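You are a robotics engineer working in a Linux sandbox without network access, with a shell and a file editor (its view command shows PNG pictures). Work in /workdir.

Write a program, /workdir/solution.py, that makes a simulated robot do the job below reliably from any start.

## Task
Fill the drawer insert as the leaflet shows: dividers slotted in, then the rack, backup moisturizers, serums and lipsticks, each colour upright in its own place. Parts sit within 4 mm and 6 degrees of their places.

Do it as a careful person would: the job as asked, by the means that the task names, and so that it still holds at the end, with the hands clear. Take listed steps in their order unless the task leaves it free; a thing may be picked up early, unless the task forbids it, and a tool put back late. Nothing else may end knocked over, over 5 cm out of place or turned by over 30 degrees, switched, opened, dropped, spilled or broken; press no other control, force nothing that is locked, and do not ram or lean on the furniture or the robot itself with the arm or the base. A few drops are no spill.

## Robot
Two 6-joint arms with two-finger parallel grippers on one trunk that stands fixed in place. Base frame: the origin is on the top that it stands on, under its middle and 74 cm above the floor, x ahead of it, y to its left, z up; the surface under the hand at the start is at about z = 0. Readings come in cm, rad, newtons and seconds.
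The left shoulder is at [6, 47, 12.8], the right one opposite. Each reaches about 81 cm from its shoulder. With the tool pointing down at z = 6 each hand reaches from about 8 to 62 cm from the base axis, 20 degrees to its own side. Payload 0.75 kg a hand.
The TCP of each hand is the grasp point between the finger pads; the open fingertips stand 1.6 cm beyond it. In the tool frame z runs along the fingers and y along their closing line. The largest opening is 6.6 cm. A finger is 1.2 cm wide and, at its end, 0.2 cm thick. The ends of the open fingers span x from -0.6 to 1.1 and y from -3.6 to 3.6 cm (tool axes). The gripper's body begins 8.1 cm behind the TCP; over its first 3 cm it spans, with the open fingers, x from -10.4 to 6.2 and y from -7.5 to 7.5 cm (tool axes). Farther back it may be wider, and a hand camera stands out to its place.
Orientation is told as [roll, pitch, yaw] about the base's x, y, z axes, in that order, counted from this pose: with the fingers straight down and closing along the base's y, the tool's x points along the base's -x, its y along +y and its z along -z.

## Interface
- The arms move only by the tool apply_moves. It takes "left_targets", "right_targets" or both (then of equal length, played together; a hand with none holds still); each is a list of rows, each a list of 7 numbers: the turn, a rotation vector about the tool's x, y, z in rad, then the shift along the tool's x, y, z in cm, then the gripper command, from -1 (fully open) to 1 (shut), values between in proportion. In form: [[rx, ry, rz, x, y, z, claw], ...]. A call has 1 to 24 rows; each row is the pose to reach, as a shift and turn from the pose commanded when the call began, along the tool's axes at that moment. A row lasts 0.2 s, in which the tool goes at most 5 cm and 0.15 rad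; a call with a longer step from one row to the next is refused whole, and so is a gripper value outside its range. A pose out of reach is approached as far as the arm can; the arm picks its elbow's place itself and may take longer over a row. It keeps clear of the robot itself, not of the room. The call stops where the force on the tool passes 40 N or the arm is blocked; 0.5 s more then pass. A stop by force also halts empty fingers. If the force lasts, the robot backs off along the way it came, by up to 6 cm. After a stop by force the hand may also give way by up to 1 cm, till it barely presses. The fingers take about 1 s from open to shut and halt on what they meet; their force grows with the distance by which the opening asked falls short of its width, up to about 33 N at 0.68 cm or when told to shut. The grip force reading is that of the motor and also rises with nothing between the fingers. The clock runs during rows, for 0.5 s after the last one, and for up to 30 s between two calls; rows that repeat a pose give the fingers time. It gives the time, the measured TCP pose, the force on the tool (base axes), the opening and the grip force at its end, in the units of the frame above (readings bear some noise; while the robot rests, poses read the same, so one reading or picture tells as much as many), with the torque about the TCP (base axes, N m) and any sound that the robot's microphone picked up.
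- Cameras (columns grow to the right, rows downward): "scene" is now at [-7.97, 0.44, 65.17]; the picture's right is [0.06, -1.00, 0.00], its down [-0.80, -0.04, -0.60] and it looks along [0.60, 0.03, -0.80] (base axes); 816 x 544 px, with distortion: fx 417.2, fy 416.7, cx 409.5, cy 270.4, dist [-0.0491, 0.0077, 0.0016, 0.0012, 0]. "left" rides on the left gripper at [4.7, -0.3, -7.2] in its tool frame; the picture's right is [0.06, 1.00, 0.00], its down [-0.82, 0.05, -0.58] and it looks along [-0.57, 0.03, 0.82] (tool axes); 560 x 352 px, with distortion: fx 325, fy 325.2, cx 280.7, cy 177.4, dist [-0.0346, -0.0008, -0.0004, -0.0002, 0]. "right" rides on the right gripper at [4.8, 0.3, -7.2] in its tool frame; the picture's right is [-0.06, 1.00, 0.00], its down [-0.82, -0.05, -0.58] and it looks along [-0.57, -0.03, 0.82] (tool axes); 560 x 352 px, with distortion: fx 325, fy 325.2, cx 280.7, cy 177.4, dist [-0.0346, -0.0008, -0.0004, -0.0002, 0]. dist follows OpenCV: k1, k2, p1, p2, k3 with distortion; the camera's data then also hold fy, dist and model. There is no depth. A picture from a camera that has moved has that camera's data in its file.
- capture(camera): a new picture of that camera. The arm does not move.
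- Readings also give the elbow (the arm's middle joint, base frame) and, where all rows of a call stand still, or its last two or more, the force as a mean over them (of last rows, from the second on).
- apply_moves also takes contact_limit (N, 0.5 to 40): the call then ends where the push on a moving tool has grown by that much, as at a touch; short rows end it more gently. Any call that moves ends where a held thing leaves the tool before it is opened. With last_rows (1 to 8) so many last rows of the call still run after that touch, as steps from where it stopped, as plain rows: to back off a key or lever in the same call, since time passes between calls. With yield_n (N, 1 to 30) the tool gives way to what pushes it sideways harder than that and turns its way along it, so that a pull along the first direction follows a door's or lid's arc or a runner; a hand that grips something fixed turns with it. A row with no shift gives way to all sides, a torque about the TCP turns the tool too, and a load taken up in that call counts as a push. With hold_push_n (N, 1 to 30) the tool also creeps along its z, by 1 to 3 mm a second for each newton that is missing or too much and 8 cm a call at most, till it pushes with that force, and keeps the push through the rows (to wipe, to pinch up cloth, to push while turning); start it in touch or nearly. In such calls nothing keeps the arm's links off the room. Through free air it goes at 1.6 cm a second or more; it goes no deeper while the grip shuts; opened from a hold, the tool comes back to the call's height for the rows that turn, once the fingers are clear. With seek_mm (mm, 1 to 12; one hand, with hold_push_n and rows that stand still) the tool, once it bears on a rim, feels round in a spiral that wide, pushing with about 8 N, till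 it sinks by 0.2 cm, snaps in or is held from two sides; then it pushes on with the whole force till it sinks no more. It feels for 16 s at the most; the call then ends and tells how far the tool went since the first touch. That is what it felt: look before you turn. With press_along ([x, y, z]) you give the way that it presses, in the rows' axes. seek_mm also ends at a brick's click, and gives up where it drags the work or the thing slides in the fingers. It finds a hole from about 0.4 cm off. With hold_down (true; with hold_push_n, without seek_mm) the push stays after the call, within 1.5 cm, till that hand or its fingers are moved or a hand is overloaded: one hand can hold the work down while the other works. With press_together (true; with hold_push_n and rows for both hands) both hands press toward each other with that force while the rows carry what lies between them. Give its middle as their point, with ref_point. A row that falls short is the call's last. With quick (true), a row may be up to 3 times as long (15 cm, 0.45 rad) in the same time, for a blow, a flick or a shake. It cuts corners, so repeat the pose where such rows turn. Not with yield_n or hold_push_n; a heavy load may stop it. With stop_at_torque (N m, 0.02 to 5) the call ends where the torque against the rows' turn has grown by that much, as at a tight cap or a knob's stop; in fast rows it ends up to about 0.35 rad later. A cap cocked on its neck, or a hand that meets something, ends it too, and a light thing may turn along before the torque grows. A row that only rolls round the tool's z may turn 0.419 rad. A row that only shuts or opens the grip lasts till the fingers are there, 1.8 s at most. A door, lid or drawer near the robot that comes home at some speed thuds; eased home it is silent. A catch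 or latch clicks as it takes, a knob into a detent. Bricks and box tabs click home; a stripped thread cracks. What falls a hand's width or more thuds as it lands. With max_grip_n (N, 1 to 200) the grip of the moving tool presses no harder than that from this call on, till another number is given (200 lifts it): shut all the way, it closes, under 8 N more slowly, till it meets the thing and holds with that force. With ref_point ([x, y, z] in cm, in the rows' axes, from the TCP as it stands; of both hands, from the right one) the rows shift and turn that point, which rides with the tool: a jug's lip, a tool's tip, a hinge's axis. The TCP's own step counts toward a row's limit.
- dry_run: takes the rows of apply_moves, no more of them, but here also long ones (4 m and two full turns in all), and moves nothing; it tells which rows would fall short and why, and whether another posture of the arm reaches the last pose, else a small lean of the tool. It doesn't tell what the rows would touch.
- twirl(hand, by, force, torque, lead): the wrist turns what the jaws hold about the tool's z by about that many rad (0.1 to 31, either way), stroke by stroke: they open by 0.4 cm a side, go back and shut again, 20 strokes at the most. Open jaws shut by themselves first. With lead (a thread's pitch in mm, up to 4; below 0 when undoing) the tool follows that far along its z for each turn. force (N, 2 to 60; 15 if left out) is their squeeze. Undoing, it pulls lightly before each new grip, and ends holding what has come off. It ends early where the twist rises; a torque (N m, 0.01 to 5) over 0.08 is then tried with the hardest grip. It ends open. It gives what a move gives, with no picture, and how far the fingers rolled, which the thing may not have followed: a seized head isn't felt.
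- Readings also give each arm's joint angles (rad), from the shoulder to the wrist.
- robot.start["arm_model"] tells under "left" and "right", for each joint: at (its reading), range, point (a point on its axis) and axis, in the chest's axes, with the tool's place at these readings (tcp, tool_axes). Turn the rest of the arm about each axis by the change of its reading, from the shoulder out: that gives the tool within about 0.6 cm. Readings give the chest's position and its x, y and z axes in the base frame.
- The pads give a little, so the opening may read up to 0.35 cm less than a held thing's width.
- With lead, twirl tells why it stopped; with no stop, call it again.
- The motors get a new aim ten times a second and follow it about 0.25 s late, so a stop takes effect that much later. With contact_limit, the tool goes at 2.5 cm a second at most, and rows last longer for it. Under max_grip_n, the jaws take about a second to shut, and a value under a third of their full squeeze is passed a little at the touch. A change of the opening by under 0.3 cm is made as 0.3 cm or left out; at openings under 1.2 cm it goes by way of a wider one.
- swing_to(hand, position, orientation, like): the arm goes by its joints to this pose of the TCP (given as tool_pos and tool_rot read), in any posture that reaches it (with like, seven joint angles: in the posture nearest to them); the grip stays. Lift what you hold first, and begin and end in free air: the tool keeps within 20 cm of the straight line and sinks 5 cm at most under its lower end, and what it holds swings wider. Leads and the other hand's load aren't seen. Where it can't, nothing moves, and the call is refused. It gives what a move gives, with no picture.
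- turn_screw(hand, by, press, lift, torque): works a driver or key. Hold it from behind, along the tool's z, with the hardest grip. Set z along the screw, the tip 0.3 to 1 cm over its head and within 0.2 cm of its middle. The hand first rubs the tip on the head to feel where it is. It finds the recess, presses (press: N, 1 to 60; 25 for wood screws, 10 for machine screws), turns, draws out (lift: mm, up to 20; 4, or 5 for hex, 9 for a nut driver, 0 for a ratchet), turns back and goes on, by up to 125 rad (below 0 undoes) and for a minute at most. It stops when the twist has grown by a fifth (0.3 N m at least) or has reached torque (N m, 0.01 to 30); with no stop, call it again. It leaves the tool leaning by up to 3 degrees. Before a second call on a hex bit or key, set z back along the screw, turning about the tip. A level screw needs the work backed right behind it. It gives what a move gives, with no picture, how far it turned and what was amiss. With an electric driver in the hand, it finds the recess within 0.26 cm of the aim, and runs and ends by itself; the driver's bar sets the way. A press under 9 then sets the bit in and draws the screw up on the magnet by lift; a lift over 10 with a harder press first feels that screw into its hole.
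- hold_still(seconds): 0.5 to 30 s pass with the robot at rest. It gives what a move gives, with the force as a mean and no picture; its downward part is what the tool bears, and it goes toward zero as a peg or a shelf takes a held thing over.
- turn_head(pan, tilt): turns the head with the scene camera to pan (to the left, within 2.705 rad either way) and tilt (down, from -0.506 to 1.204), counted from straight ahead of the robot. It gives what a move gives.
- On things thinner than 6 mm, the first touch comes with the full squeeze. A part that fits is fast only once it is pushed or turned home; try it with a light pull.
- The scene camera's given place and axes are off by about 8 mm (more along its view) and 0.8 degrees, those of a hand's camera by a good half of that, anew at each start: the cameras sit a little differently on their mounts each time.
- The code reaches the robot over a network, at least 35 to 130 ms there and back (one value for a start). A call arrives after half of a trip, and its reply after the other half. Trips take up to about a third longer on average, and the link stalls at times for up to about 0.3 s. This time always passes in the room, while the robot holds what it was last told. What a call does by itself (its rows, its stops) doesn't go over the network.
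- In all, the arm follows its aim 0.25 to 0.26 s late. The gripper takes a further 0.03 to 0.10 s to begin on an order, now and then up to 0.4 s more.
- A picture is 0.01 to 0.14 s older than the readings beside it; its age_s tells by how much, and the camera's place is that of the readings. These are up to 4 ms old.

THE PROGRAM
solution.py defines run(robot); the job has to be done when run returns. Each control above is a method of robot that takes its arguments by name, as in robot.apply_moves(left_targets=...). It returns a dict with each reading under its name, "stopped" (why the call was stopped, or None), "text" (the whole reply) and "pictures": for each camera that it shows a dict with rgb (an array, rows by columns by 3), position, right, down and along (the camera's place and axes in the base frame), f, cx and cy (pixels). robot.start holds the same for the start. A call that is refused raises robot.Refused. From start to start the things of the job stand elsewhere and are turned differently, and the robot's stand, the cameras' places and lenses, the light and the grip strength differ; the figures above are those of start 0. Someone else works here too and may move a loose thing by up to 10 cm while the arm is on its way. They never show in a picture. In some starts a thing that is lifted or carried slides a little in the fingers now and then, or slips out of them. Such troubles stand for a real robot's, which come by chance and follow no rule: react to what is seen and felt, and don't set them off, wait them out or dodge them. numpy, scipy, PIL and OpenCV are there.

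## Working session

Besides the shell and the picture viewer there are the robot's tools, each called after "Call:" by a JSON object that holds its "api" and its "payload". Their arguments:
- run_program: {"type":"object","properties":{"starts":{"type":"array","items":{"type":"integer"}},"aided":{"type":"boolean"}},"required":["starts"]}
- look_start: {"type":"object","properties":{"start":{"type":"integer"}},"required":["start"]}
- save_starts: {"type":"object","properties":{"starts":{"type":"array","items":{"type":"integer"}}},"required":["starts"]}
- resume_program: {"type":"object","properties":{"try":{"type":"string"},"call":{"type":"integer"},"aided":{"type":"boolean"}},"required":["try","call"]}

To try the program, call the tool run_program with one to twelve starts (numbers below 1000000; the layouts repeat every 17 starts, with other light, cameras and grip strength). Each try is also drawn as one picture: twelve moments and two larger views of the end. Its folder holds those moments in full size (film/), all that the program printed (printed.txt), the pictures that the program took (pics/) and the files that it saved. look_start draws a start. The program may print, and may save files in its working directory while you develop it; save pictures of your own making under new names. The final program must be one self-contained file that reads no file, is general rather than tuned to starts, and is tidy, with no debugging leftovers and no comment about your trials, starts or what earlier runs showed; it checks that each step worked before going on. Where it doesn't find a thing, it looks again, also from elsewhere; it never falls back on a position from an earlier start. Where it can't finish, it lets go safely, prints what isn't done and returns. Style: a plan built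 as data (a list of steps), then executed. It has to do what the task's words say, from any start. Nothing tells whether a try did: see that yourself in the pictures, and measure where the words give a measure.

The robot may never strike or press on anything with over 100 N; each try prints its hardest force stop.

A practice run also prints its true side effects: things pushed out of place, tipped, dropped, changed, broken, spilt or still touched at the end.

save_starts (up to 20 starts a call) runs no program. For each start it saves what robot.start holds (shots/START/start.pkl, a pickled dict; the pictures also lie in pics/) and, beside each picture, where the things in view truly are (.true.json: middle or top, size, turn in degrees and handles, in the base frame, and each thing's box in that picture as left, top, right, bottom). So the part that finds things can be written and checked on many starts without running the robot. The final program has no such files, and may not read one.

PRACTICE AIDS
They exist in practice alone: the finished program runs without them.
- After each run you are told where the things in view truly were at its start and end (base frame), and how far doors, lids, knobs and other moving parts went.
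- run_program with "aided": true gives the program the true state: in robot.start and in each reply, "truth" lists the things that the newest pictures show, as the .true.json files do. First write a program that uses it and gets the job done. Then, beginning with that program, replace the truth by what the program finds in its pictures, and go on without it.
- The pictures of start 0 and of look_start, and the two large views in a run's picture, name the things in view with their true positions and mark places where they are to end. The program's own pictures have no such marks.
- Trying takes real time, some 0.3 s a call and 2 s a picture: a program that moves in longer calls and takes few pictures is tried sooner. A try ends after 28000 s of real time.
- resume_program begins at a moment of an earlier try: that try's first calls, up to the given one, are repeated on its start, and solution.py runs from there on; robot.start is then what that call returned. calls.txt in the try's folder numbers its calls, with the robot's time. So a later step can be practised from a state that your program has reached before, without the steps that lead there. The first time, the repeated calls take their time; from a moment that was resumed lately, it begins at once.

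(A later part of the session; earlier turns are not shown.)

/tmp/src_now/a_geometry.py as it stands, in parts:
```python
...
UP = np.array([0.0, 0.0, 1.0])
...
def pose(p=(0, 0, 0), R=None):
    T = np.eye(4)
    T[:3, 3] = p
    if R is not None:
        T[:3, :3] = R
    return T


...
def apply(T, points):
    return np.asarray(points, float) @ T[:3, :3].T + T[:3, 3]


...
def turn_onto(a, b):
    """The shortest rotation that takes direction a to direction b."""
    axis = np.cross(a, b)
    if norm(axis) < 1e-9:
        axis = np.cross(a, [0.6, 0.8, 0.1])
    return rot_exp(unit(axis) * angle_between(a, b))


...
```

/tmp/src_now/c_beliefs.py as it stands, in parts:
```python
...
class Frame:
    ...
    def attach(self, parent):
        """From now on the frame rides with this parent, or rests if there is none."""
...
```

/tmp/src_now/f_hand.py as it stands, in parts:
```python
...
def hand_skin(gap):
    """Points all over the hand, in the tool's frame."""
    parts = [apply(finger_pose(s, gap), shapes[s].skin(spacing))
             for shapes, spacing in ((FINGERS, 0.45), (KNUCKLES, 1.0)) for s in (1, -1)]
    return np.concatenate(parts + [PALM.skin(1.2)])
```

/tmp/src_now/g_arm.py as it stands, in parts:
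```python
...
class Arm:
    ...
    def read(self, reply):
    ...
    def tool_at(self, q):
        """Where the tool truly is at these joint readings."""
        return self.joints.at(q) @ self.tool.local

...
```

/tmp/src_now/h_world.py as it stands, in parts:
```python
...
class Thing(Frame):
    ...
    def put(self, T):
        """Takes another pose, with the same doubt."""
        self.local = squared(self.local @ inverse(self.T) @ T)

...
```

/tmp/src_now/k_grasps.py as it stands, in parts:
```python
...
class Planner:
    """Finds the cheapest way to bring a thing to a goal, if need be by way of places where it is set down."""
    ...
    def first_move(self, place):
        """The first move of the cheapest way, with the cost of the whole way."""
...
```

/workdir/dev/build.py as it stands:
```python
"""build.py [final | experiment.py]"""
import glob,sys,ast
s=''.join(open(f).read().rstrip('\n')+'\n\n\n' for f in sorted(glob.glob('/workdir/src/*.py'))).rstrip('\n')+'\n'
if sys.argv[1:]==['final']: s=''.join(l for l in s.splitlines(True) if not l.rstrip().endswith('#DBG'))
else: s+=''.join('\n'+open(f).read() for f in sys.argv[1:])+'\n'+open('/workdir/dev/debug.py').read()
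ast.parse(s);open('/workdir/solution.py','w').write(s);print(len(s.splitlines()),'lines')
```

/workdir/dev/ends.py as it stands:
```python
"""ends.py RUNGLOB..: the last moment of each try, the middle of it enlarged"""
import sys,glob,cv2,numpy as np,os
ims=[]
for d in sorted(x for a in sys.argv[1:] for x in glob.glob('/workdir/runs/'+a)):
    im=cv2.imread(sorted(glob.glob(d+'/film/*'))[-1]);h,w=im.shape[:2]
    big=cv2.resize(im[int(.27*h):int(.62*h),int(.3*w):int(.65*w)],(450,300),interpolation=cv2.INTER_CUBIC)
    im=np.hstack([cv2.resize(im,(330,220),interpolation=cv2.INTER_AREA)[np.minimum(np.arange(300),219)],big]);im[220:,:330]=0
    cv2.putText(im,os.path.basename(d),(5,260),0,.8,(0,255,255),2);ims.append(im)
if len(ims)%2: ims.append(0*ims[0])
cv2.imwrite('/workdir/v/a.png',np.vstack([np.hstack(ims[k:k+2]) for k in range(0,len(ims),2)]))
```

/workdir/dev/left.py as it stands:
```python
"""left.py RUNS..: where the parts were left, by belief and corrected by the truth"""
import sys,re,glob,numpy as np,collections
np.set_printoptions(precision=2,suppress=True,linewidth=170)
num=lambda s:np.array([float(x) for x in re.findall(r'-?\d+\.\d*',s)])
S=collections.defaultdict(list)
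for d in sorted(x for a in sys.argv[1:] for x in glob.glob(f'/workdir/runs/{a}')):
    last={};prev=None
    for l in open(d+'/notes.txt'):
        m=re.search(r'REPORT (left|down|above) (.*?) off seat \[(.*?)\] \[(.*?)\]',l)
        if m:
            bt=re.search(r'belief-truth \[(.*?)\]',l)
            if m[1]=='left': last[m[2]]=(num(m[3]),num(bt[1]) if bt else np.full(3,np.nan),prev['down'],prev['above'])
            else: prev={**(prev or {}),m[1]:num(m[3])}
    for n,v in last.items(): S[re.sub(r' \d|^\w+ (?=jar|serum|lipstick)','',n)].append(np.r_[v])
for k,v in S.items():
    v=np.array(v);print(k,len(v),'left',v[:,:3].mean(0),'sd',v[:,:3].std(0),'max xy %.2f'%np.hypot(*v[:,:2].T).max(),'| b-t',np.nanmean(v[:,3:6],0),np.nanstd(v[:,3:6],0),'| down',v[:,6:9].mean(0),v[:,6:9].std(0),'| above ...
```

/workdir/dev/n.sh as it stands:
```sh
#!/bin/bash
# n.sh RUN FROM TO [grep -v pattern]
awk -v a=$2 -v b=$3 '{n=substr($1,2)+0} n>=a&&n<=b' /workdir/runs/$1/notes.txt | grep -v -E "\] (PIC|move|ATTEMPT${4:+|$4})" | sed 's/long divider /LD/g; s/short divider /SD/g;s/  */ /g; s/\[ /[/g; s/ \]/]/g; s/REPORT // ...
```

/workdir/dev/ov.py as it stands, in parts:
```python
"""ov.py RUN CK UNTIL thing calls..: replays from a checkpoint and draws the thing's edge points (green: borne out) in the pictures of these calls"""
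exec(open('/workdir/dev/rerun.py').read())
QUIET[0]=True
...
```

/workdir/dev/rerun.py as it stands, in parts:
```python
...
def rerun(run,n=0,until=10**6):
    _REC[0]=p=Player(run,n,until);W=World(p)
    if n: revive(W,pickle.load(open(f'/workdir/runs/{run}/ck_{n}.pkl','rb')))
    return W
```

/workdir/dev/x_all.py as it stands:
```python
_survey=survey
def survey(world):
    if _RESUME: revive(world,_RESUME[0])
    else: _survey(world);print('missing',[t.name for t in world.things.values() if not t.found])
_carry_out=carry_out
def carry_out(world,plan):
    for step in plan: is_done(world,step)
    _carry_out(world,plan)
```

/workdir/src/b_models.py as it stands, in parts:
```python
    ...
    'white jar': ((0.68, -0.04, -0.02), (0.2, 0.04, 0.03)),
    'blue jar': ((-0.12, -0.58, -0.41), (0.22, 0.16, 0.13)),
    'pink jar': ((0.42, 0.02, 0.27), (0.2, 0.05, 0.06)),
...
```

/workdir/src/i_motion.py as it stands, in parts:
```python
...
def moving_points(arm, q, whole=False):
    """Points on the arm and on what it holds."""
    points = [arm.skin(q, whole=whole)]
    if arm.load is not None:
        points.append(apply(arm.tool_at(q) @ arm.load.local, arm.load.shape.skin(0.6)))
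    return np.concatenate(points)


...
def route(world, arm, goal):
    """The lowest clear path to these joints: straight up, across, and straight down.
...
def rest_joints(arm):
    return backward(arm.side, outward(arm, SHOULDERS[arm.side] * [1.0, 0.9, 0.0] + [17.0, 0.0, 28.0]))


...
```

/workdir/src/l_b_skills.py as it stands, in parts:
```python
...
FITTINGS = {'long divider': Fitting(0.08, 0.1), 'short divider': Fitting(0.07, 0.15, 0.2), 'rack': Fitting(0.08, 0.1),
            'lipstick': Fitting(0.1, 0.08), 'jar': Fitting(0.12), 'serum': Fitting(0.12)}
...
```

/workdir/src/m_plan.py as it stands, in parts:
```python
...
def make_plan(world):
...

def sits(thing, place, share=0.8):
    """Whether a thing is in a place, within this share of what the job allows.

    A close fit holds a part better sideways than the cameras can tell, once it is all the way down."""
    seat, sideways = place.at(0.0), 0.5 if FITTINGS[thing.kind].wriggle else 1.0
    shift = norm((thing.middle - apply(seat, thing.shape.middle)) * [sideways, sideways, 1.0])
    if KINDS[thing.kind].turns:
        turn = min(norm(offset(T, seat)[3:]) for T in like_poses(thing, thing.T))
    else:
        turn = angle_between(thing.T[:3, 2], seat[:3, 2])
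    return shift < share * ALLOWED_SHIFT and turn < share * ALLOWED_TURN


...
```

View /workdir/v/a.png

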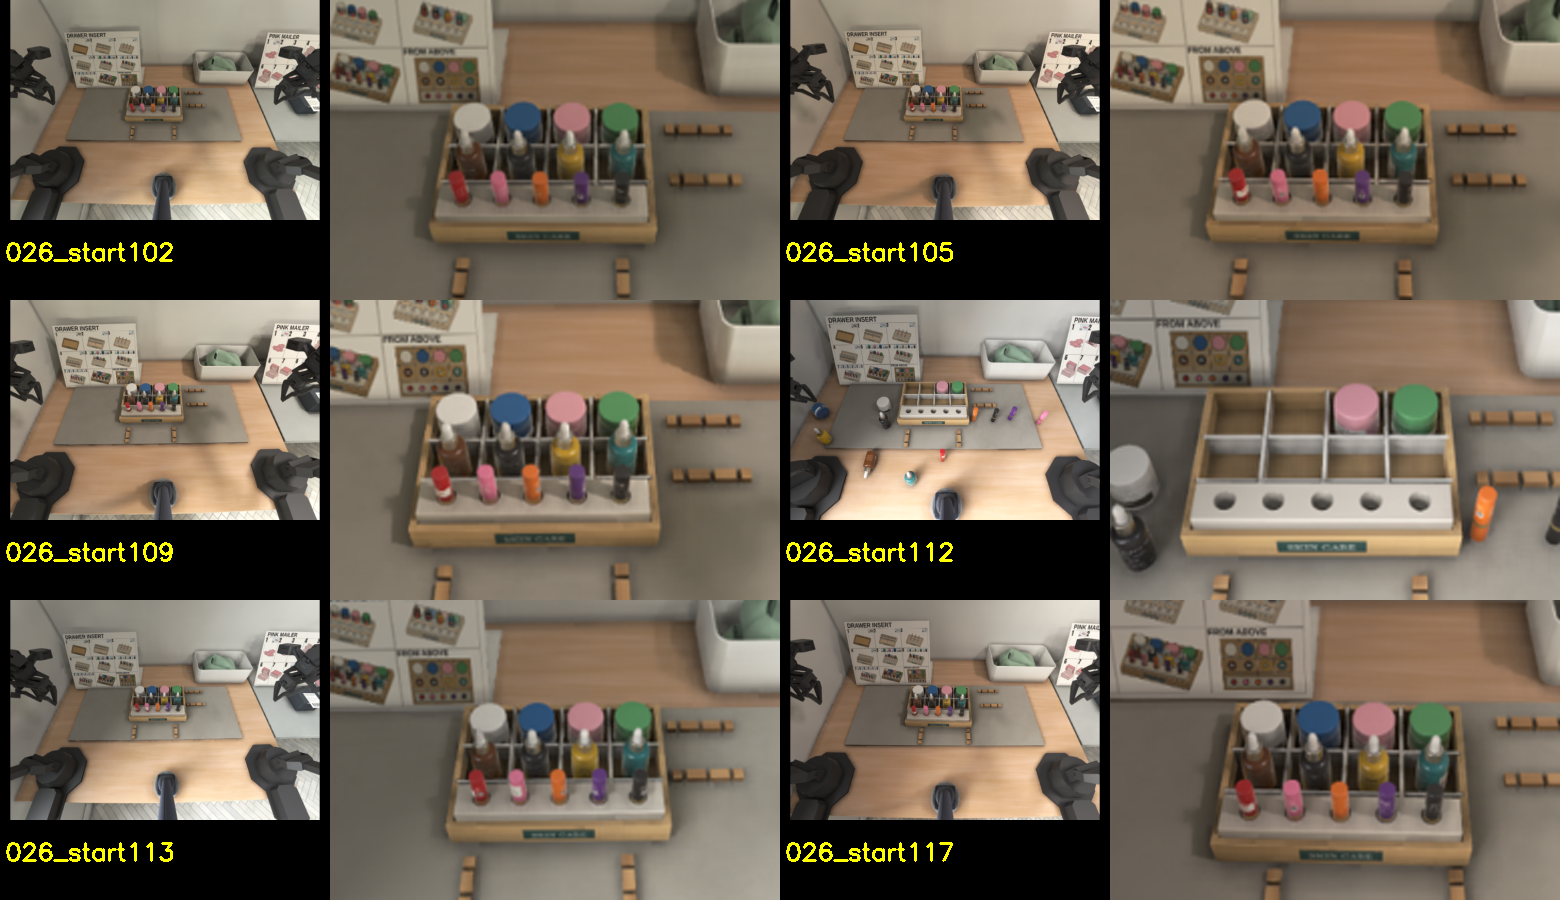

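```bash
cd /workdir; python3 dev/left.py "023_*" "025_*" 2>/dev/null; grep -h "inspect" runs/023_*/notes.txt | grep serum | sed 's/.*REPORT inspect//; s/sd \[[^]]*\]//; s/true.*//' | head -30; grep -h "inspect" runs/026_*/notes.txt | grep serum | sed 's/.*REPORT inspect//; s/sd \[[^]]*\]//'
```

```text
long divider 24 left [0.01 0.01 0.05] sd [0.04 0.05 0.03] max xy 0.15 | b-t [0.03 0.03 0.05] [0.05 0.04 0.03] | down [ 0.01 -0.04  0.08] [0.05 0.05 0.05] | above sd [0.05 0.06]
short divider 36 left [-0.04 -0.01  0.06] sd [0.04 0.08 0.02] max xy 0.26 | b-t [ 0.03 -0.01  0.05] [0.06 0.06 0.02] | down [-0.04 -0.04  0.09] [0.03 0.08 0.04] | above sd [0.05 0.07]
rack 12 left [ 0.02 -0.05  0.1 ] sd [0.09 0.09 0.02] max xy 0.24 | b-t [0.02 0.   0.08] [0.03 0.08 0.02] | down [ 0.02 -0.05  0.37] [0.08 0.07 0.14] | above sd [0.06 0.08]
jar 41 left [ 0.01 -0.01  0.  ] sd [0.07 0.07 0.03] max xy 0.19 | b-t [ 0.03 -0.01  0.04] [0.07 0.05 0.03] | down [ 0.03 -0.03  0.05] [0.1  0.09 0.04] | above sd [0.07 0.06]
serum 43 left [-0.02 -0.   -0.  ] sd [0.11 0.1  0.04] max xy 0.32 | b-t [0.   0.01 0.03] [0.08 0.05 0.04] | down [ 0.04 -0.01  0.02] [0.13 0.09 0.07] | above sd [0.07 0.07]
lipstick 52 left [ 0.   -0.03 -0.03] sd [0.09 0.1  0.05] max xy 0.39 | b-t [0.08 0.   0.03] [0.07 0.07 0.03] | down [-0.04  0.02  0.04] [0.09 0.08 0.09] | above sd [0.06 0.06]
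 0.48 brown serum off seat [ 0.01 -0.08 -0.03] [ 0.2 -0.   0. ]  belief-truth [0.04 0.05 0.  ] 
 0.51 black serum off seat [ 0.09 -0.07 -0.07] [ 0.6 -0.5  0.4]  belief-truth [ 0.11  0.03 -0.04] 
 0.47 yellow serum off seat [ 0.01 -0.18  0.  ] [-0.6  0.   0. ]  belief-truth [0.09 0.02 0.03] 
 0.55 teal serum off seat [ 0.07 -0.04  0.02] [-0.  -0.   0.1]  belief-truth [0.07 0.01 0.04] 
 0.51 brown serum off seat [ 0.08 -0.02 -0.06] [ 0.2 -0.4  0. ]  belief-truth [ 0.    0.01 -0.03] 
 0.53 black serum off seat [ 0.03  0.03 -0.07] [0.4 0.4 0.3]  belief-truth [-0.02 -0.05 -0.04] 
 0.43 yellow serum off seat [ 0.11  0.02 -0.01] [-0.7 -0.6  0. ]  belief-truth [ 0.07 -0.08  0.02] 
 0.51 teal serum off seat [-0.06 -0.03  0.01] [ 0.   1.1 -0.5]  belief-truth [ 0.11 -0.08  0.04] 
 0.51 brown serum off seat [ 0.11 -0.01 -0.04] [0.3 0.8 0.1]  belief-truth [ 0.02  0.02 -0.02] 
 0.52 black serum off seat [-0.    0.05 -0.04] [ 0.5 -0.1  0.1]  belief-truth [ 0.04  0.06 -0.02] 
 0.50 yellow serum off seat [ 0.03  0.12 -0.02] [ 0.1  0.6 -0.2]  belief-truth [0.04 0.07 0.02] 
 0.50 teal serum off seat [-0.08 -0.05 -0.04] [-0.4  0.6 -0.3]  belief-truth [ 0.05 -0.06 -0.  ] 
 0.49 brown serum off seat [-0.04 -0.03 -0.05] [-0.1  0.7 -0.1]  belief-truth [ 0.05 -0.06 -0.03] 
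 0.48 black serum off seat [ 0.08  0.03 -0.05] [ 0.1 -0.4 -0.3]  belief-truth [ 0.14 -0.02 -0.02] 
 0.51 yellow serum off seat [-0.    0.21 -0.04] [ 1.  -0.1  0.1]  belief-truth [ 0.04  0.08 -0.01] 
 0.53 teal serum off seat [-0.33  0.03 -0.04] [-0.2  1.1  0.3]  belief-truth [-0.04  0.   -0.  ] 
 0.46 brown serum off seat [-0.07  0.03 -0.05] [ 0.3 -0.5 -0.1]  belief-truth [ 0.04  0.06 -0.03] 
 0.51 black serum off seat [-0.04  0.12 -0.04] [ 0.3 -0.5 -0.1]  belief-truth [ 0.05  0.04 -0.01] 
 0.48 yellow serum off seat [ 0.06  0.15 -0.05] [-0.4  0.2 -0.3]  belief-truth [ 0.1   0.03 -0.02] 
 0.52 teal serum off seat [-0.07 -0.07  0.02] [-0.3  0.5 -0. ]  belief-truth [ 0.08 -0.    0.05] 
 0.53 brown serum off seat [-0.    0.07 -0.04] [ 0.5 -0.   0. ]  belief-truth [-0.1  -0.01 -0.02] 
 0.49 black serum off seat [ 0.01  0.15 -0.08] [ 0.3 -0.4  0.3]  belief-truth [ 0.02  0.07 -0.05] 
 0.50 teal serum off seat [ 0.01 -0.01 -0.07] [-0.1 -0.2  0.2]  belief-truth [ 0.12 -0.05 -0.04] 
 0.53 brown serum off seat [-0.01  0.09 -0.04] [0.5 0.1 0.1]  belief-truth [-0.09 -0.   -0.01] 
 0.50 black serum off seat [ 0.02  0.15 -0.08] [ 0.3 -0.4  0.3]  belief-truth [ 0.03  0.07 -0.06] 
 0.51 teal serum off seat [-0.01 -0.02 -0.06] [-0.1 -0.2  0.2]  belief-truth [ 0.08 -0.06 -0.03] 
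 0.49 brown serum off seat [ 0.03  0.02 -0.06] [0.8 0.5 0.1] 
 0.51 black serum off seat [-0.18  0.12 -0.05] [1.8 0.8 0. ] 
 0.47 yellow serum off seat [-0.05  0.08 -0.04] [-0.2  0.3 -0.1] 
 0.54 teal serum off seat [ 0.02 -0.1  -0.03] [-0.2  0.5  0.1] 
 0.47 brown serum off seat [ 0.24  0.08 -0.06] [ 0.9 -1.3  0.5] 
 0.49 black serum off seat [ 0.05  0.1  -0.03] [ 0.2 -0.4 -0. ] 
 0.45 yellow serum off seat [0.1  0.12 0.01] [ 0.5 -1.2  0.1] 
 0.48 teal serum off seat [ 0.08  0.09 -0.02] [-0.1  0.5  0.1] 
 0.48 brown serum off seat [-0.05 -0.04  0.01] [0.4 0.6 0. ] 
 0.50 black serum off seat [ 0.02 -0.03 -0.05] [ 0.5 -0.6 -0.1] 
 0.43 yellow serum off seat [-0.1  -0.13 -0.04] [ 0.1  0.1 -0.1] 
 0.48 teal serum off seat [ 0.1  -0.12 -0.04] [0.5 0.7 0.1] 
 0.51 brown serum off seat [ 0.05 -0.03 -0.04] [0.1 0.1 0.1] 
 0.51 black serum off seat [ 0.    0.02 -0.05] [0.1 0.2 0.1] 
 0.47 yellow serum off seat [ 0.04  0.06 -0.05] [-0.2  0.2 -0. ] 
 0.57 teal serum off seat [ 0.16 -0.09 -0.03] [-0.5 -0.2  0. ] 
 0.53 brown serum off seat [ 0.01  0.11 -0.04] [ 1.5  0.  -0. ] 
 0.51 black serum off seat [ 0.04  0.04 -0.06] [0.5 0.1 0.3] 
 0.44 yellow serum off seat [-0.   -0.03 -0.02] [-0.3 -0.1 -0.1] 
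 0.47 teal serum off seat [ 0.04 -0.12 -0.03] [-0.1  0.3  0.1] 
```

```bash
cd /workdir; python3 - <<'E'
p='src/m_plan.py';s=open(p).read()
s=s.replace("def sits(thing, place, share=0.8):","def sits(thing, place, share=0.7):").replace("0.5 if FITTINGS[thing.kind].wriggle else 1.0","0.4 if FITTINGS[thing.kind].wriggle else 1.0")
open(p,'w').write(s)
E
cat > dev/t49.py <<'E'
exec(open('/workdir/dev/rerun.py').read())
Arm.can_follow=lambda *a:True
W=rerun('026_start112',483);a=W.arms['left']
for g in (rest_joints(a),):
    for q in route(W,a,g): print(a.tool_at(q)[:3,3],moving_points(a,q)[:,1].max())
t=a.load;t.attach(None);a.load=None;t.put(pose(np.array([31.938,50.287,3.048]),turn_onto(UP,np.array([0,.359,.933])))@pose(-t.shape.middle))
step=[s for s in make_plan(W) if s.part=='blue jar'][0]
m=Planner(W,t).first_move(step.place);print(m.start@m.grasp, apply(m.start@m.grasp,hand_skin(6.6))[:,1].max())
E
export OMP_NUM_THREADS=1; python3 dev/t49.py; python3 dev/build.py dev/x_all.py; cp -r src bak/src_020
```

```text
[483] ROUTE left 0.0 0.0
[32.148 52.323 10.719] 64.66699638471772
[31.228 51.289 12.463] 63.499488488537445
[29.849 49.74  15.08 ] 61.34652886044252
[28.47  48.19  17.696] 59.17773841123854
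[27.09  46.64  20.313] 57.072804267427344
[25.711 45.09  22.929] 54.85746457106576
[24.331 43.541 25.545] 52.581084169183406
[23.412 42.507 27.29 ] 53.23047559033729
[22.952 41.991 28.162] 54.04934668763492
[483] MOVE blue jar 5.952 ('left', array([0.679, 0.   , 4.993]), array([46.038,  8.808,  1.751]))
[[-0.     1.    -0.    31.938]
 [ 0.981  0.    -0.192 50.557]
 [-0.192 -0.    -0.981  5.642]
 [ 0.     0.     0.     1.   ]] 58.44339582762616
2891 lines
```

Call:
{"api": "run_program", "payload": {"starts": [108,110,129,114,115,116]}}

```text
start 108: the program ran to its end; ended at 1795 s after 1031 calls; force stops 0; side effects: none; picture: runs/027_start108/film.png
truly, at the start (base frame, cm): drawer insert middle [39.7, 5.4, 2.8], turned -90.0 degrees; long divider middle [25.2, 5.4, 2.3], turned -90.0 degrees; long divider middle [21.8, 5.4, 2.3], turned -90.0 degrees; short divider middle [43.6, -14.1, 2.3], turned 0.0 degrees; short divider middle [43.6, -17.6, 2.3], turned 0.0 degrees; short divider middle [43.6, -21.1, 2.3], turned 0.0 degrees; backup moisturizer middle [37.9, 27.6, 3.3], turned -117.0 degrees; backup moisturizer middle [45.1, 43.7, 3.3], turned -16.0 degrees; backup moisturizer middle [33.1, 39.6, 3.3], turned 112.0 degrees; backup moisturizer middle [45.1, 32.0, 3.3], turned 110.0 degrees; face serum middle [12.3, 27.1, 1.8], turned 87.0 degrees; face serum middle [29.5, 25.4, 5.4], turned -83.0 degrees; face serum middle [38.4, 48.4, 5.4], turned -79.0 degrees; face serum middle [25.0, 37.2, 5.4], turned 148.0 degrees; lipstick rack middle [36.9, -34.4, 3.0], turned 0.0 degrees; lipstick middle [19.7, -11.7, 4.6], turned 93.0 degrees
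truly, at the end (base frame, cm): drawer insert middle [40.0, 5.4, 2.8], turned -90.0 degrees; long divider middle [36.8, 5.4, 3.2], turned -90.0 degrees; long divider middle [42.8, 5.4, 3.2], turned -90.0 degrees; short divider middle [42.7, 12.5, 3.2], turned 0.0 degrees; short divider middle [42.7, -1.6, 3.2], turned 0.0 degrees; short divider middle [42.7, 5.4, 3.2], turned 0.0 degrees; backup moisturizer middle [46.2, 16.2, 4.2], turned -139.0 degrees; backup moisturizer middle [46.2, 8.9, 4.2], turned -22.0 degrees; backup moisturizer middle [46.3, 1.8, 4.2], turned 77.0 degrees; backup moisturizer middle [46.2, -5.3, 4.2], turned 61.0 degrees; face serum middle [39.9, 16.0, 6.3], turned -124.0 degrees; face serum middle [40.0, 8.9, 6.3], turned -55.0 degrees; face serum middle [39.9, 1.8, 6.3], turned -125.0 degrees; face serum middle [39.9, -5.3, 6.3], turned 122.0 degrees; lipstick rack middle [33.2, 5.5, 3.9], turned -89.0 degrees; lipstick middle [33.1, 16.0, 6.9], turned 125.0 degrees
missing []
teal serum: not in sight where it was: yellow serum
The insert is filled.

start 110: the program ran to its end; ended at 1592 s after 944 calls; force stops 0; side effects: none; picture: runs/027_start110/film.png
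truly, at the start (base frame, cm): drawer insert middle [39.7, 5.4, 2.8], turned -90.0 degrees; long divider middle [25.2, 5.4, 2.3], turned -90.0 degrees; long divider middle [21.8, 5.4, 2.3], turned -90.0 degrees; short divider middle [43.6, -14.1, 2.3], turned 0.0 degrees; short divider middle [43.6, -17.6, 2.3], turned 0.0 degrees; short divider middle [43.6, -21.1, 2.3], turned 0.0 degrees; backup moisturizer middle [44.3, 29.8, 3.3], turned -60.0 degrees; backup moisturizer middle [46.9, 36.6, 3.3], turned -99.0 degrees; backup moisturizer middle [37.7, 36.8, 3.3], turned -81.0 degrees; backup moisturizer middle [41.2, 47.1, 3.3], turned -36.0 degrees; face serum middle [27.9, 37.3, 5.4], turned 77.0 degrees; face serum middle [35.1, 26.3, 5.4], turned 85.0 degrees; face serum middle [25.1, 48.4, 5.4], turned -1.0 degrees; face serum middle [12.6, 16.4, 4.5], turned -87.0 degrees; lipstick rack middle [31.4, -40.6, 2.8], turned -163.0 degrees; lipstick middle [14.8, 5.7, 1.0], turned 92.0 degrees
truly, at the end (base frame, cm): drawer insert middle [39.9, 5.3, 2.8], turned -90.0 degrees; long divider middle [36.6, 5.3, 3.2], turned -90.0 degrees; long divider middle [42.6, 5.3, 3.2], turned -90.0 degrees; short divider middle [42.5, 12.4, 3.2], turned 0.0 degrees; short divider middle [42.5, 5.3, 3.2], turned 0.0 degrees; short divider middle [42.5, -1.7, 3.2], turned 0.0 degrees; backup moisturizer middle [46.0, 16.0, 4.2], turned -46.0 degrees; backup moisturizer middle [46.1, 9.0, 4.2], turned -86.0 degrees; backup moisturizer middle [46.1, 1.7, 4.2], turned -103.0 degrees; backup moisturizer middle [46.2, -5.3, 4.2], turned -113.0 degrees; face serum middle [39.7, 16.0, 6.3], turned 111.0 degrees; face serum middle [39.7, 8.8, 6.3], turned 120.0 degrees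; face serum middle [39.7, 1.7, 6.3], turned -46.0 degrees; face serum middle [39.7, -5.4, 6.3], turned -59.0 degrees; lipstick rack middle [32.8, 5.4, 3.9], turned -90.0 degrees; lipstick middle [32.8, 15.9, 6.9], turned 17.0 degrees
missing []
The insert is filled.

start 129: the program ran to its end; ended at 1881 s after 1138 calls; force stops 0; side effects: none; picture: runs/027_start129/film.png
truly, at the start (base frame, cm): drawer insert middle [39.7, 5.4, 2.8], turned -90.0 degrees; long divider middle [25.2, 5.4, 2.3], turned -90.0 degrees; long divider middle [21.8, 5.4, 2.3], turned -90.0 degrees; short divider middle [43.6, -14.1, 2.3], turned 0.0 degrees; short divider middle [43.6, -17.6, 2.3], turned 0.0 degrees; short divider middle [43.6, -21.1, 2.3], turned 0.0 degrees; backup moisturizer middle [37.9, 27.6, 3.3], turned -117.0 degrees; backup moisturizer middle [31.8, 50.3, 3.1], turned -116.0 degrees; backup moisturizer middle [37.7, 36.8, 3.3], turned -81.0 degrees; backup moisturizer middle [47.1, 27.4, 3.3], turned -63.0 degrees; face serum middle [12.9, 28.7, 1.8], turned -92.0 degrees; face serum middle [29.5, 25.4, 5.4], turned -83.0 degrees; face serum middle [22.6, 48.8, 5.4], turned -139.0 degrees; face serum middle [8.2, 12.3, 4.5], turned 164.0 degrees; lipstick rack middle [36.9, -34.4, 3.0], turned 0.0 degrees; lipstick middle [15.8, 1.4, 3.7], turned -25.0 degrees
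truly, at the end (base frame, cm): drawer insert middle [39.9, 5.3, 2.8], turned -90.0 degrees; long divider middle [42.7, 5.3, 3.2], turned -90.0 degrees; long divider middle [36.7, 5.3, 3.2], turned -90.0 degrees; short divider middle [42.6, 12.5, 3.2], turned 0.0 degrees; short divider middle [42.7, -1.8, 3.2], turned 0.0 degrees; short divider middle [42.6, 5.3, 3.2], turned 0.0 degrees; backup moisturizer middle [46.2, 16.1, 4.2], turned -123.0 degrees; backup moisturizer middle [46.1, 9.0, 4.2], turned -168.0 degrees; backup moisturizer middle [46.3, 1.7, 4.2], turned -106.0 degrees; backup moisturizer middle [46.1, -5.4, 4.2], turned -100.0 degrees; face serum middle [39.8, 16.0, 6.3], turned 43.0 degrees; face serum middle [39.9, 8.9, 6.3], turned -52.0 degrees; face serum middle [39.8, 1.6, 6.3], turned -172.0 degrees; face serum middle [39.7, -5.2, 6.3], turned 127.0 degrees; lipstick rack middle [33.2, 5.5, 3.9], turned 90.0 degrees; lipstick middle [33.2, 15.9, 6.9], turned 34.0 degrees
missing []
blue jar: not in sight where it was: blue jar
blue jar: the left arm was stopped: stopped in row 5 (left hand): the held thing left the tool; the commanded pose is now the measured one
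The insert is filled.

start 114: the program ran to its end; ended at 1793 s after 1181 calls; force stops 0; side effects: none; picture: runs/027_start114/film.png
truly, at the start (base frame, cm): drawer insert middle [39.2, 6.6, 2.8], turned -92.0 degrees; long divider middle [25.2, 5.4, 2.3], turned -90.0 degrees; long divider middle [21.8, 5.4, 2.3], turned -90.0 degrees; short divider middle [43.6, -14.1, 2.3], turned 0.0 degrees; short divider middle [43.6, -17.6, 2.3], turned 0.0 degrees; short divider middle [43.6, -21.1, 2.3], turned 0.0 degrees; backup moisturizer middle [35.4, 42.8, 3.3], turned -75.0 degrees; backup moisturizer middle [37.8, 30.0, 3.3], turned -80.0 degrees; backup moisturizer middle [24.5, 47.2, 3.3], turned 105.0 degrees; backup moisturizer middle [46.0, 47.3, 3.3], turned 151.0 degrees; face serum middle [10.8, 12.1, 4.5], turned -44.0 degrees; face serum middle [45.2, 25.9, 5.4], turned -20.0 degrees; face serum middle [38.5, 55.4, 1.8], turned 180.0 degrees; face serum middle [20.6, 31.8, 5.4], turned 15.0 degrees; lipstick rack middle [36.9, -34.4, 3.0], turned 0.0 degrees; lipstick middle [9.0, 4.4, 3.7], turned -133.0 degrees
truly, at the end (base frame, cm): drawer insert middle [39.4, 6.6, 2.8], turned -92.0 degrees; long divider middle [42.2, 6.6, 3.2], turned -92.0 degrees; long divider middle [36.2, 6.8, 3.2], turned -92.0 degrees; short divider middle [42.3, 13.6, 3.2], turned -2.0 degrees; short divider middle [41.9, -0.5, 3.2], turned -2.0 degrees; short divider middle [42.0, 6.6, 3.2], turned -2.0 degrees; backup moisturizer middle [46.1, 17.2, 4.2], turned -121.0 degrees; backup moisturizer middle [45.6, 10.0, 4.2], turned -101.0 degrees; backup moisturizer middle [45.6, 3.0, 4.2], turned 26.0 degrees; backup moisturizer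 middle [45.5, -4.2, 4.2], turned 53.0 degrees; face serum middle [39.7, 17.3, 6.3], turned 27.0 degrees; face serum middle [39.3, 10.2, 6.3], turned -129.0 degrees; face serum middle [39.3, 3.1, 6.3], turned 144.0 degrees; face serum middle [38.9, -4.0, 6.3], turned 42.0 degrees; lipstick rack middle [32.3, 7.0, 3.9], turned 88.0 degrees; lipstick middle [32.7, 17.5, 6.9], turned -144.0 degrees
missing []
yellow serum: not in sight where it was: yellow serum
black serum: the left arm was stopped: stopped in row 6 (left hand): the held thing left the tool; the commanded pose is now the measured one
The insert is filled.

start 115: the program ran to its end; ended at 1712 s after 1003 calls; force stops 0; side effects: none; picture: runs/027_start115/film.png
truly, at the start (base frame, cm): drawer insert middle [39.7, 5.4, 2.8], turned -90.0 degrees; long divider middle [25.2, 5.4, 2.3], turned -90.0 degrees; long divider middle [21.8, 5.4, 2.3], turned -90.0 degrees; short divider middle [43.6, -14.1, 2.3], turned 0.0 degrees; short divider middle [43.6, -17.6, 2.3], turned 0.0 degrees; short divider middle [43.6, -21.1, 2.3], turned 0.0 degrees; backup moisturizer middle [24.2, 49.0, 3.3], turned -118.0 degrees; backup moisturizer middle [44.5, 48.1, 3.3], turned 133.0 degrees; backup moisturizer middle [45.7, 39.7, 3.3], turned 59.0 degrees; backup moisturizer middle [45.5, 30.2, 3.3], turned 124.0 degrees; face serum middle [28.7, 33.1, 5.4], turned -1.0 degrees; face serum middle [27.0, 27.1, 5.4], turned 52.0 degrees; face serum middle [38.0, 40.7, 5.4], turned -35.0 degrees; face serum middle [19.8, 28.5, 5.4], turned -144.0 degrees; lipstick rack middle [36.9, -34.4, 3.0], turned 0.0 degrees; lipstick middle [15.0, -19.5, 0.9], turned 90.0 degrees
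truly, at the end (base frame, cm): drawer insert middle [39.8, 5.4, 2.8], turned -90.0 degrees; long divider middle [36.6, 5.4, 3.2], turned -90.0 degrees; long divider middle [42.6, 5.4, 3.2], turned -90.0 degrees; short divider middle [42.5, 12.5, 3.2], turned 0.0 degrees; short divider middle [42.5, -1.7, 3.2], turned 0.0 degrees; short divider middle [42.5, 5.4, 3.2], turned 0.0 degrees; backup moisturizer middle [45.9, 16.1, 4.2], turned 170.0 degrees; backup moisturizer middle [46.2, 8.9, 4.2], turned 103.0 degrees; backup moisturizer middle [46.1, 1.7, 4.2], turned 36.0 degrees; backup moisturizer middle [46.0, -5.3, 4.2], turned 113.0 degrees; face serum middle [39.7, 16.1, 6.3], turned 34.0 degrees; face serum middle [39.5, 9.0, 6.3], turned 158.0 degrees; face serum middle [39.7, 1.8, 6.3], turned -76.0 degrees; face serum middle [39.7, -5.5, 6.3], turned -106.0 degrees; lipstick rack middle [32.9, 5.5, 3.9], turned 90.0 degrees; lipstick middle [32.9, 15.9, 6.9], turned -123.0 degrees
missing []
long divider: not in sight where it was: white jar
The insert is filled.

start 116: the program ran to its end; ended at 2022 s after 1223 calls; force stops 0; side effects: none; picture: runs/027_start116/film.png
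truly, at the start (base frame, cm): drawer insert middle [39.7, 5.4, 2.8], turned -90.0 degrees; long divider middle [25.2, 5.4, 2.3], turned -90.0 degrees; long divider middle [21.8, 5.4, 2.3], turned -90.0 degrees; short divider middle [43.6, -14.1, 2.3], turned 0.0 degrees; short divider middle [43.6, -17.6, 2.3], turned 0.0 degrees; short divider middle [43.6, -21.1, 2.3], turned 0.0 degrees; backup moisturizer middle [37.9, 27.6, 3.3], turned -117.0 degrees; backup moisturizer middle [44.8, 45.5, 3.3], turned -39.0 degrees; backup moisturizer middle [23.7, 49.3, 3.3], turned 76.0 degrees; backup moisturizer middle [47.1, 27.4, 3.3], turned -63.0 degrees; face serum middle [20.0, 36.7, 5.4], turned -132.0 degrees; face serum middle [29.5, 25.4, 5.4], turned -83.0 degrees; face serum middle [32.5, 38.7, 5.4], turned 153.0 degrees; face serum middle [12.2, 23.2, 1.8], turned 93.0 degrees; lipstick rack middle [39.2, -41.4, 2.9], turned 92.0 degrees; lipstick middle [9.6, 8.5, 3.7], turned -51.0 degrees
truly, at the end (base frame, cm): drawer insert middle [40.0, 5.2, 2.8], turned -90.0 degrees; long divider middle [42.8, 5.2, 3.2], turned -90.0 degrees; long divider middle [36.8, 5.2, 3.2], turned -90.0 degrees; short divider middle [42.7, 12.3, 3.2], turned 0.0 degrees; short divider middle [42.7, -1.9, 3.2], turned 0.0 degrees; short divider middle [42.7, 5.2, 3.2], turned 0.0 degrees; backup moisturizer middle [46.2, 15.9, 4.2], turned -137.0 degrees; backup moisturizer middle [46.2, 8.8, 4.2], turned -116.0 degrees; backup moisturizer middle [46.2, 1.7, 4.2], turned -63.0 degrees; backup moisturizer middle [46.3, -5.4, 4.2], turned -102.0 degrees; face serum middle [39.9, 15.9, 6.3], turned -110.0 degrees; face serum middle [39.9, 8.7, 6.3], turned -36.0 degrees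; face serum middle [39.8, 1.8, 6.3], turned 60.0 degrees; face serum middle [39.7, -5.5, 6.3], turned -169.0 degrees; lipstick rack middle [33.2, 5.3, 3.9], turned 90.0 degrees; lipstick middle [33.2, 15.8, 6.9], turned -107.0 degrees
missing []
yellow serum: the left arm was stopped: stopped in row 5 (left hand): the held thing left the tool; the commanded pose is now the measured one
yellow serum: no clear way for the left arm
yellow serum: there is no room to grasp the yellow serum so
The insert is filled.
```

```bash
cd /workdir; python3 dev/ends.py "027_*"; python3 dev/left.py "027_*" 2>/dev/null; grep -E "TROUBLE|ASTRAY|AGAIN" runs/027_*/notes.txt | cut -c1-170
```

```text
long divider 12 left [0.02 0.   0.05] sd [0.04 0.04 0.04] max xy 0.14 | b-t [nan nan nan] [nan nan nan] | down [ 0.02 -0.03  0.11] [0.05 0.07 0.07] | above sd [0.05 0.06]
short divider 18 left [-0.04 -0.01  0.05] sd [0.04 0.08 0.02] max xy 0.16 | b-t [nan nan nan] [nan nan nan] | down [-0.04 -0.05  0.09] [0.03 0.06 0.03] | above sd [0.04 0.05]
rack 6 left [-0.04 -0.07  0.08] sd [0.1  0.04 0.02] max xy 0.24 | b-t [nan nan nan] [nan nan nan] | down [-0.07 -0.05  0.47] [0.07 0.03 0.17] | above sd [0.06 0.05]
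jar 24 left [ 0.07 -0.02  0.  ] sd [0.1  0.07 0.02] max xy 0.24 | b-t [nan nan nan] [nan nan nan] | down [ 0.08 -0.03  0.03] [0.1  0.08 0.04] | above sd [0.09 0.07]
serum 24 left [ 0.02 -0.01  0.01] sd [0.09 0.09 0.05] max xy 0.25 | b-t [nan nan nan] [nan nan nan] | down [-0.    0.    0.03] [0.12 0.08 0.08] | above sd [0.06 0.06]
lipstick 30 left [-0.    0.02 -0.01] sd [0.1  0.11 0.03] max xy 0.31 | b-t [nan nan nan] [nan nan nan] | down [-0.04  0.06  0.02] [0.09 0.09 0.07] | above sd [0.06 0.07]
runs/027_start108/notes.txt:[349] AGAIN
runs/027_start108/notes.txt:[597] ASTRAY yellow serum 0.262 28
runs/027_start108/notes.txt:[597] TROUBLE not in sight where it was: yellow serum
runs/027_start108/notes.txt:[643] AGAIN
runs/027_start108/notes.txt:[862] AGAIN
runs/027_start108/notes.txt:[878] AGAIN
runs/027_start114/notes.txt:[388] AGAIN
runs/027_start114/notes.txt:[722] ASTRAY yellow serum 0.319 265
runs/027_start114/notes.txt:[722] TROUBLE not in sight where it was: yellow serum
runs/027_start114/notes.txt:[786] TROUBLE the left arm was stopped: stopped in row 6 (left hand): the held thing left the tool; the commanded pose is now the measured one
runs/027_start115/notes.txt:[68] ASTRAY white jar 0.226 38
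runs/027_start115/notes.txt:[68] TROUBLE not in sight where it was: white jar
runs/027_start115/notes.txt:[154] AGAIN
runs/027_start116/notes.txt:[364] AGAIN
runs/027_start116/notes.txt:[466] AGAIN
runs/027_start116/notes.txt:[732] TROUBLE the left arm was stopped: stopped in row 5 (left hand): the held thing left the tool; the commanded pose is now the measured one
runs/027_start116/notes.txt:[736] ASTRAY yellow serum 0.042 63
runs/027_start116/notes.txt:[790] TROUBLE no clear way for the left arm
runs/027_start116/notes.txt:[819] TROUBLE there is no room to grasp the yellow serum so
runs/027_start129/notes.txt:[127] AGAIN
runs/027_start129/notes.txt:[356] AGAIN
runs/027_start129/notes.txt:[463] AGAIN
runs/027_start129/notes.txt:[536] ASTRAY blue jar 0.347 212
runs/027_start129/notes.txt:[536] TROUBLE not in sight where it was: blue jar
runs/027_start129/notes.txt:[556] TROUBLE the left arm was stopped: stopped in row 5 (left hand): the held thing left the tool; the commanded pose is now the measured one
runs/027_start129/notes.txt:[559] ASTRAY blue jar 0.01 67
runs/027_start129/notes.txt:[598] AGAIN
runs/027_start129/notes.txt:[1076] AGAIN
```

View /workdir/v/a.png

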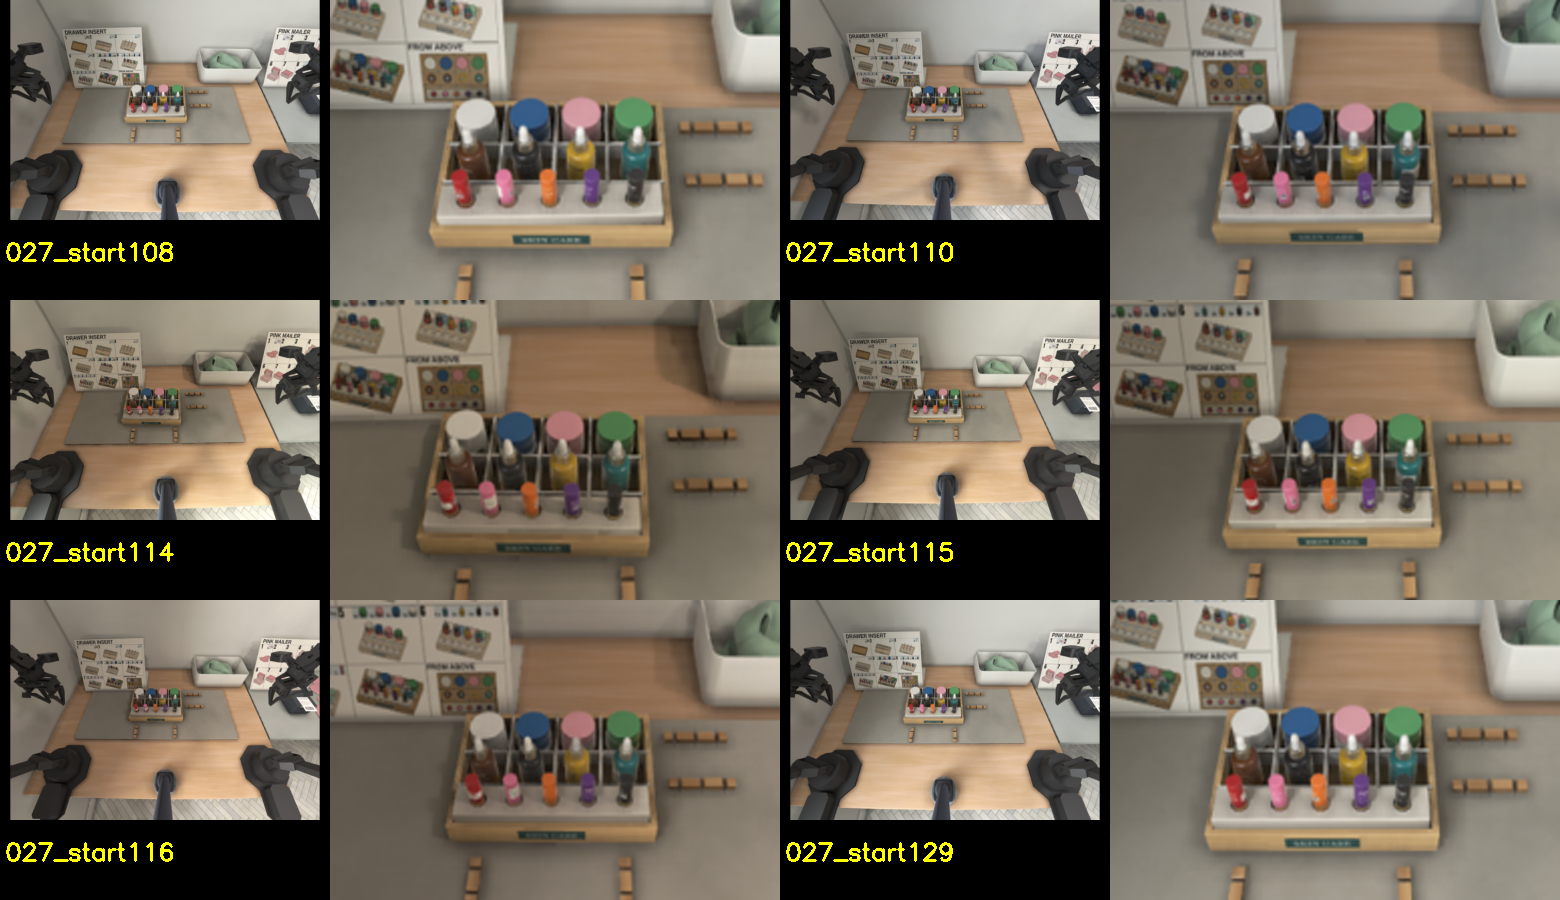

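```bash
cd /workdir; for x in "108 yellow.serum 640" "115 white.jar 100" "114 yellow.serum 790" "129 blue.jar 600"; do set -- $x; echo "== $1"; dev/n.sh 027_start$1 0 $3 "DRY|POST|DOWN|ROUTE|SETTLE" | grep -E "$2" | grep -E "SEARCH|ASTRAY|hover|WATCH|MOVE" | head -22; done
```

```text
== 108
[57] SEARCH yellow serum True [38.782 48.034 5.433] tilt 1 sup .75 [68. 18. 19. 13.]
[597] ASTRAY yellow serum .262 28
[608] WATCH yellow serum .66(92)/.60(87) all .63 moved 2.097
[608] WATCH yellow serum .65(93)/.59(87) all .62 moved 1.039
== 115
[57] SEARCH white jar True [23.184 3.375 3.592] tilt 90 sup .41 [41. 37. 34. 33. 32. 26. 26. 14. 12. 12. 11. 9. 9. 9. 7. 7. 3. -1. -1. -1. -6.]
[63] WATCH white jar .50(31)/.24(30) all .70 moved 3.143
[63] WATCH white jar .30(27)/.83(19) all .71 moved 3.071
[68] ASTRAY white jar .226 38
[76] WATCH white jar .16(26)/.64(33) all .68 moved 2.418
[76] WATCH white jar .15(24)/.59(29) all .67 moved 2.5
[78] SEARCH white jar True [24.281 49.913 2.52] tilt 2 sup .87 [33. 22. 20.]
[82] WATCH white jar .85(57)/.85(47) all .85 moved 2.426
[82] WATCH white jar .85(57)/.84(46) all .85 moved 2.247
== 114
[57] SEARCH yellow serum True [38.86 55.428 1.804] tilt 90 sup .72 [40. 31. 28.]
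[676] MOVE yellow serum 13.73 ('left', array([.614, . , 3.302]), array([23.461, 9.293, 2.69]))
[681] WATCH yellow serum .55(110)/.78(31) all .60 moved .821
[681] WATCH yellow serum .56(110)/.75(31) all .60 moved .477
[681] hover yellow serum
[686] WATCH yellow serum .40(163)/.76(19) all .44 moved 1.323
[686] WATCH yellow serum .49(162)/.66(20) all .51 moved 1.644
[686] hover yellow serum
[691] WATCH yellow serum .30(196)/.85(16) all .35 moved 1.838
[691] WATCH yellow serum .30(196)/.84(16) all .34 moved 1.277
[691] WATCH yellow serum .30(195)/.84(16) all .34 moved .342
[691] WATCH yellow serum .30(195)/.84(16) all .34 moved .994
[691] WATCH yellow serum .30(187)/.51(18) all .32 moved 2.332
[691] WATCH yellow serum .31(195)/.84(16) all .35 moved 4.678
[691] WATCH yellow serum .30(195)/.84(16) all .34 moved 2.944
[691] WATCH yellow serum .31(186)/.57(20) all .34 moved 2.217
[691] WATCH yellow serum .24(174)/.12(19) all .23 moved 3.126
[691] WATCH yellow serum .31(196)/.84(16) all .35 moved .217
[691] WATCH yellow serum .26(197)/.39(21) all .27 moved 4.648
[691] WATCH yellow serum .22(233)/.28(16) all .23 moved 3.839
[691] WATCH yellow serum .12(196)/.20(14) all .13 moved 1.892
[691] WATCH yellow serum .20(238)/.13(12) all .20 moved 1.398
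== 129
[57] SEARCH blue jar True [32.169 50.701 2.626] tilt 9 sup .63 [55. 44. 39. 38.]
[527] MOVE blue jar 4.833 ('left', array([.384, . , 5.181]), array([46.115, 8.808, 1.764]))
[531] WATCH blue jar .56(65)/.72(39) all .62 moved 2.154
[531] WATCH blue jar .55(72)/.59(38) all .56 moved 5.043
[531] hover blue jar
[536] WATCH blue jar .30(122)/.63(25) all .36 moved 3.469
[536] WATCH blue jar .22(100)/.59(29) all .30 moved 6.352
[536] ASTRAY blue jar .347 212
[536] hover blue jar
[543] WATCH blue jar .56(71) all .56 moved 1.248
[543] WATCH blue jar .67(76) all .67 moved 2.581
[543] MOVE blue jar 5.719 ('left', array([.679, . , 4.993]), array([46.116, 8.824, 1.764]))
[547] WATCH blue jar .88(61)/.58(41) all .76 moved 2.041
[547] WATCH blue jar .81(60)/.57(39) all .71 moved 1.591
[547] hover blue jar
[553] WATCH blue jar .88(112)/.47(37) all .78 moved 3.225
[553] WATCH blue jar .92(112)/.62(35) all .85 moved 2.98
[553] hover blue jar
[559] ASTRAY blue jar .01 67
[562] WATCH blue jar .13(83) all .13 moved 1.743
[562] WATCH blue jar .35(83) all .35 moved 4.216
[564] SEARCH blue jar True [31.734 50.562 2.933] tilt 14 sup .69 [71. 51. 37. 35.]
```

```bash
cd /workdir; dev/n.sh 027_start116 720 900 "DRY|POST|DOWN|ROUTE|SETTLE|WATCH|REACHED" | head -60
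```

```text
[721] hover yellow serum
[725] hover yellow serum
[727] GRIPPED yellow serum 3.52 [.088 .022 .118 -.004 -.003 -.001]
[730] SLIPS (.0, -.25, .25)
[730] SLIPS (-.5, .5, -.75, .75, -1.0, 1.0)
[730] lifted yellow serum
[732] TROUBLE the left arm was stopped: stopped in row 5 (left hand): the held thing left the tool; the commanded pose is now the measured one
[732] CHECKPOINT yellow serum cpu 351.081
[736] ASTRAY yellow serum .042 63
[744] SEARCH yellow serum True [34.371 44.323 2.819] tilt 95 sup .77 [107. 65. 64.]
[790] MOVE yellow serum 13.215 ('left', array([1.002, . , 4.198]), array([39.379, 1.435, 1.833]))
[790] TROUBLE no clear way for the left arm
[790] CHECKPOINT yellow serum cpu 356.018
[815] MOVE yellow serum 15.816 ('left', array([.983, . , 4.319]), array([39.379, 1.435, 1.833]))
[819] hover yellow serum
[819] TROUBLE there is no room to grasp the yellow serum so
[819] CHECKPOINT yellow serum cpu 359.662
[839] MOVE yellow serum 16.498 ('left', array([-.983, . , 2.017]), array([14.461, -10.207, 1.79]))
[844] hover yellow serum
[848] hover yellow serum
[850] GRIPPED yellow serum 3.55 [-.045 .037 -.111 .001 -.002 -.002]
[853] lifted yellow serum
[859] above yellow serum off [.14 .28 1.06] [.7 -1. .2]
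[865] down yellow serum off [. -.12 .3] [1.2 -.2 -.3]
[871] left yellow serum off [.38 -.22 .47] [2.8 -.4 -.2]
[871] CHECKPOINT yellow serum cpu 365.863
[889] MOVE yellow serum 11.494 ('right', array([.983, . , 4.319]), array([39.383, 1.434, 1.833]))
[895] hover yellow serum
[900] hover yellow serum
```

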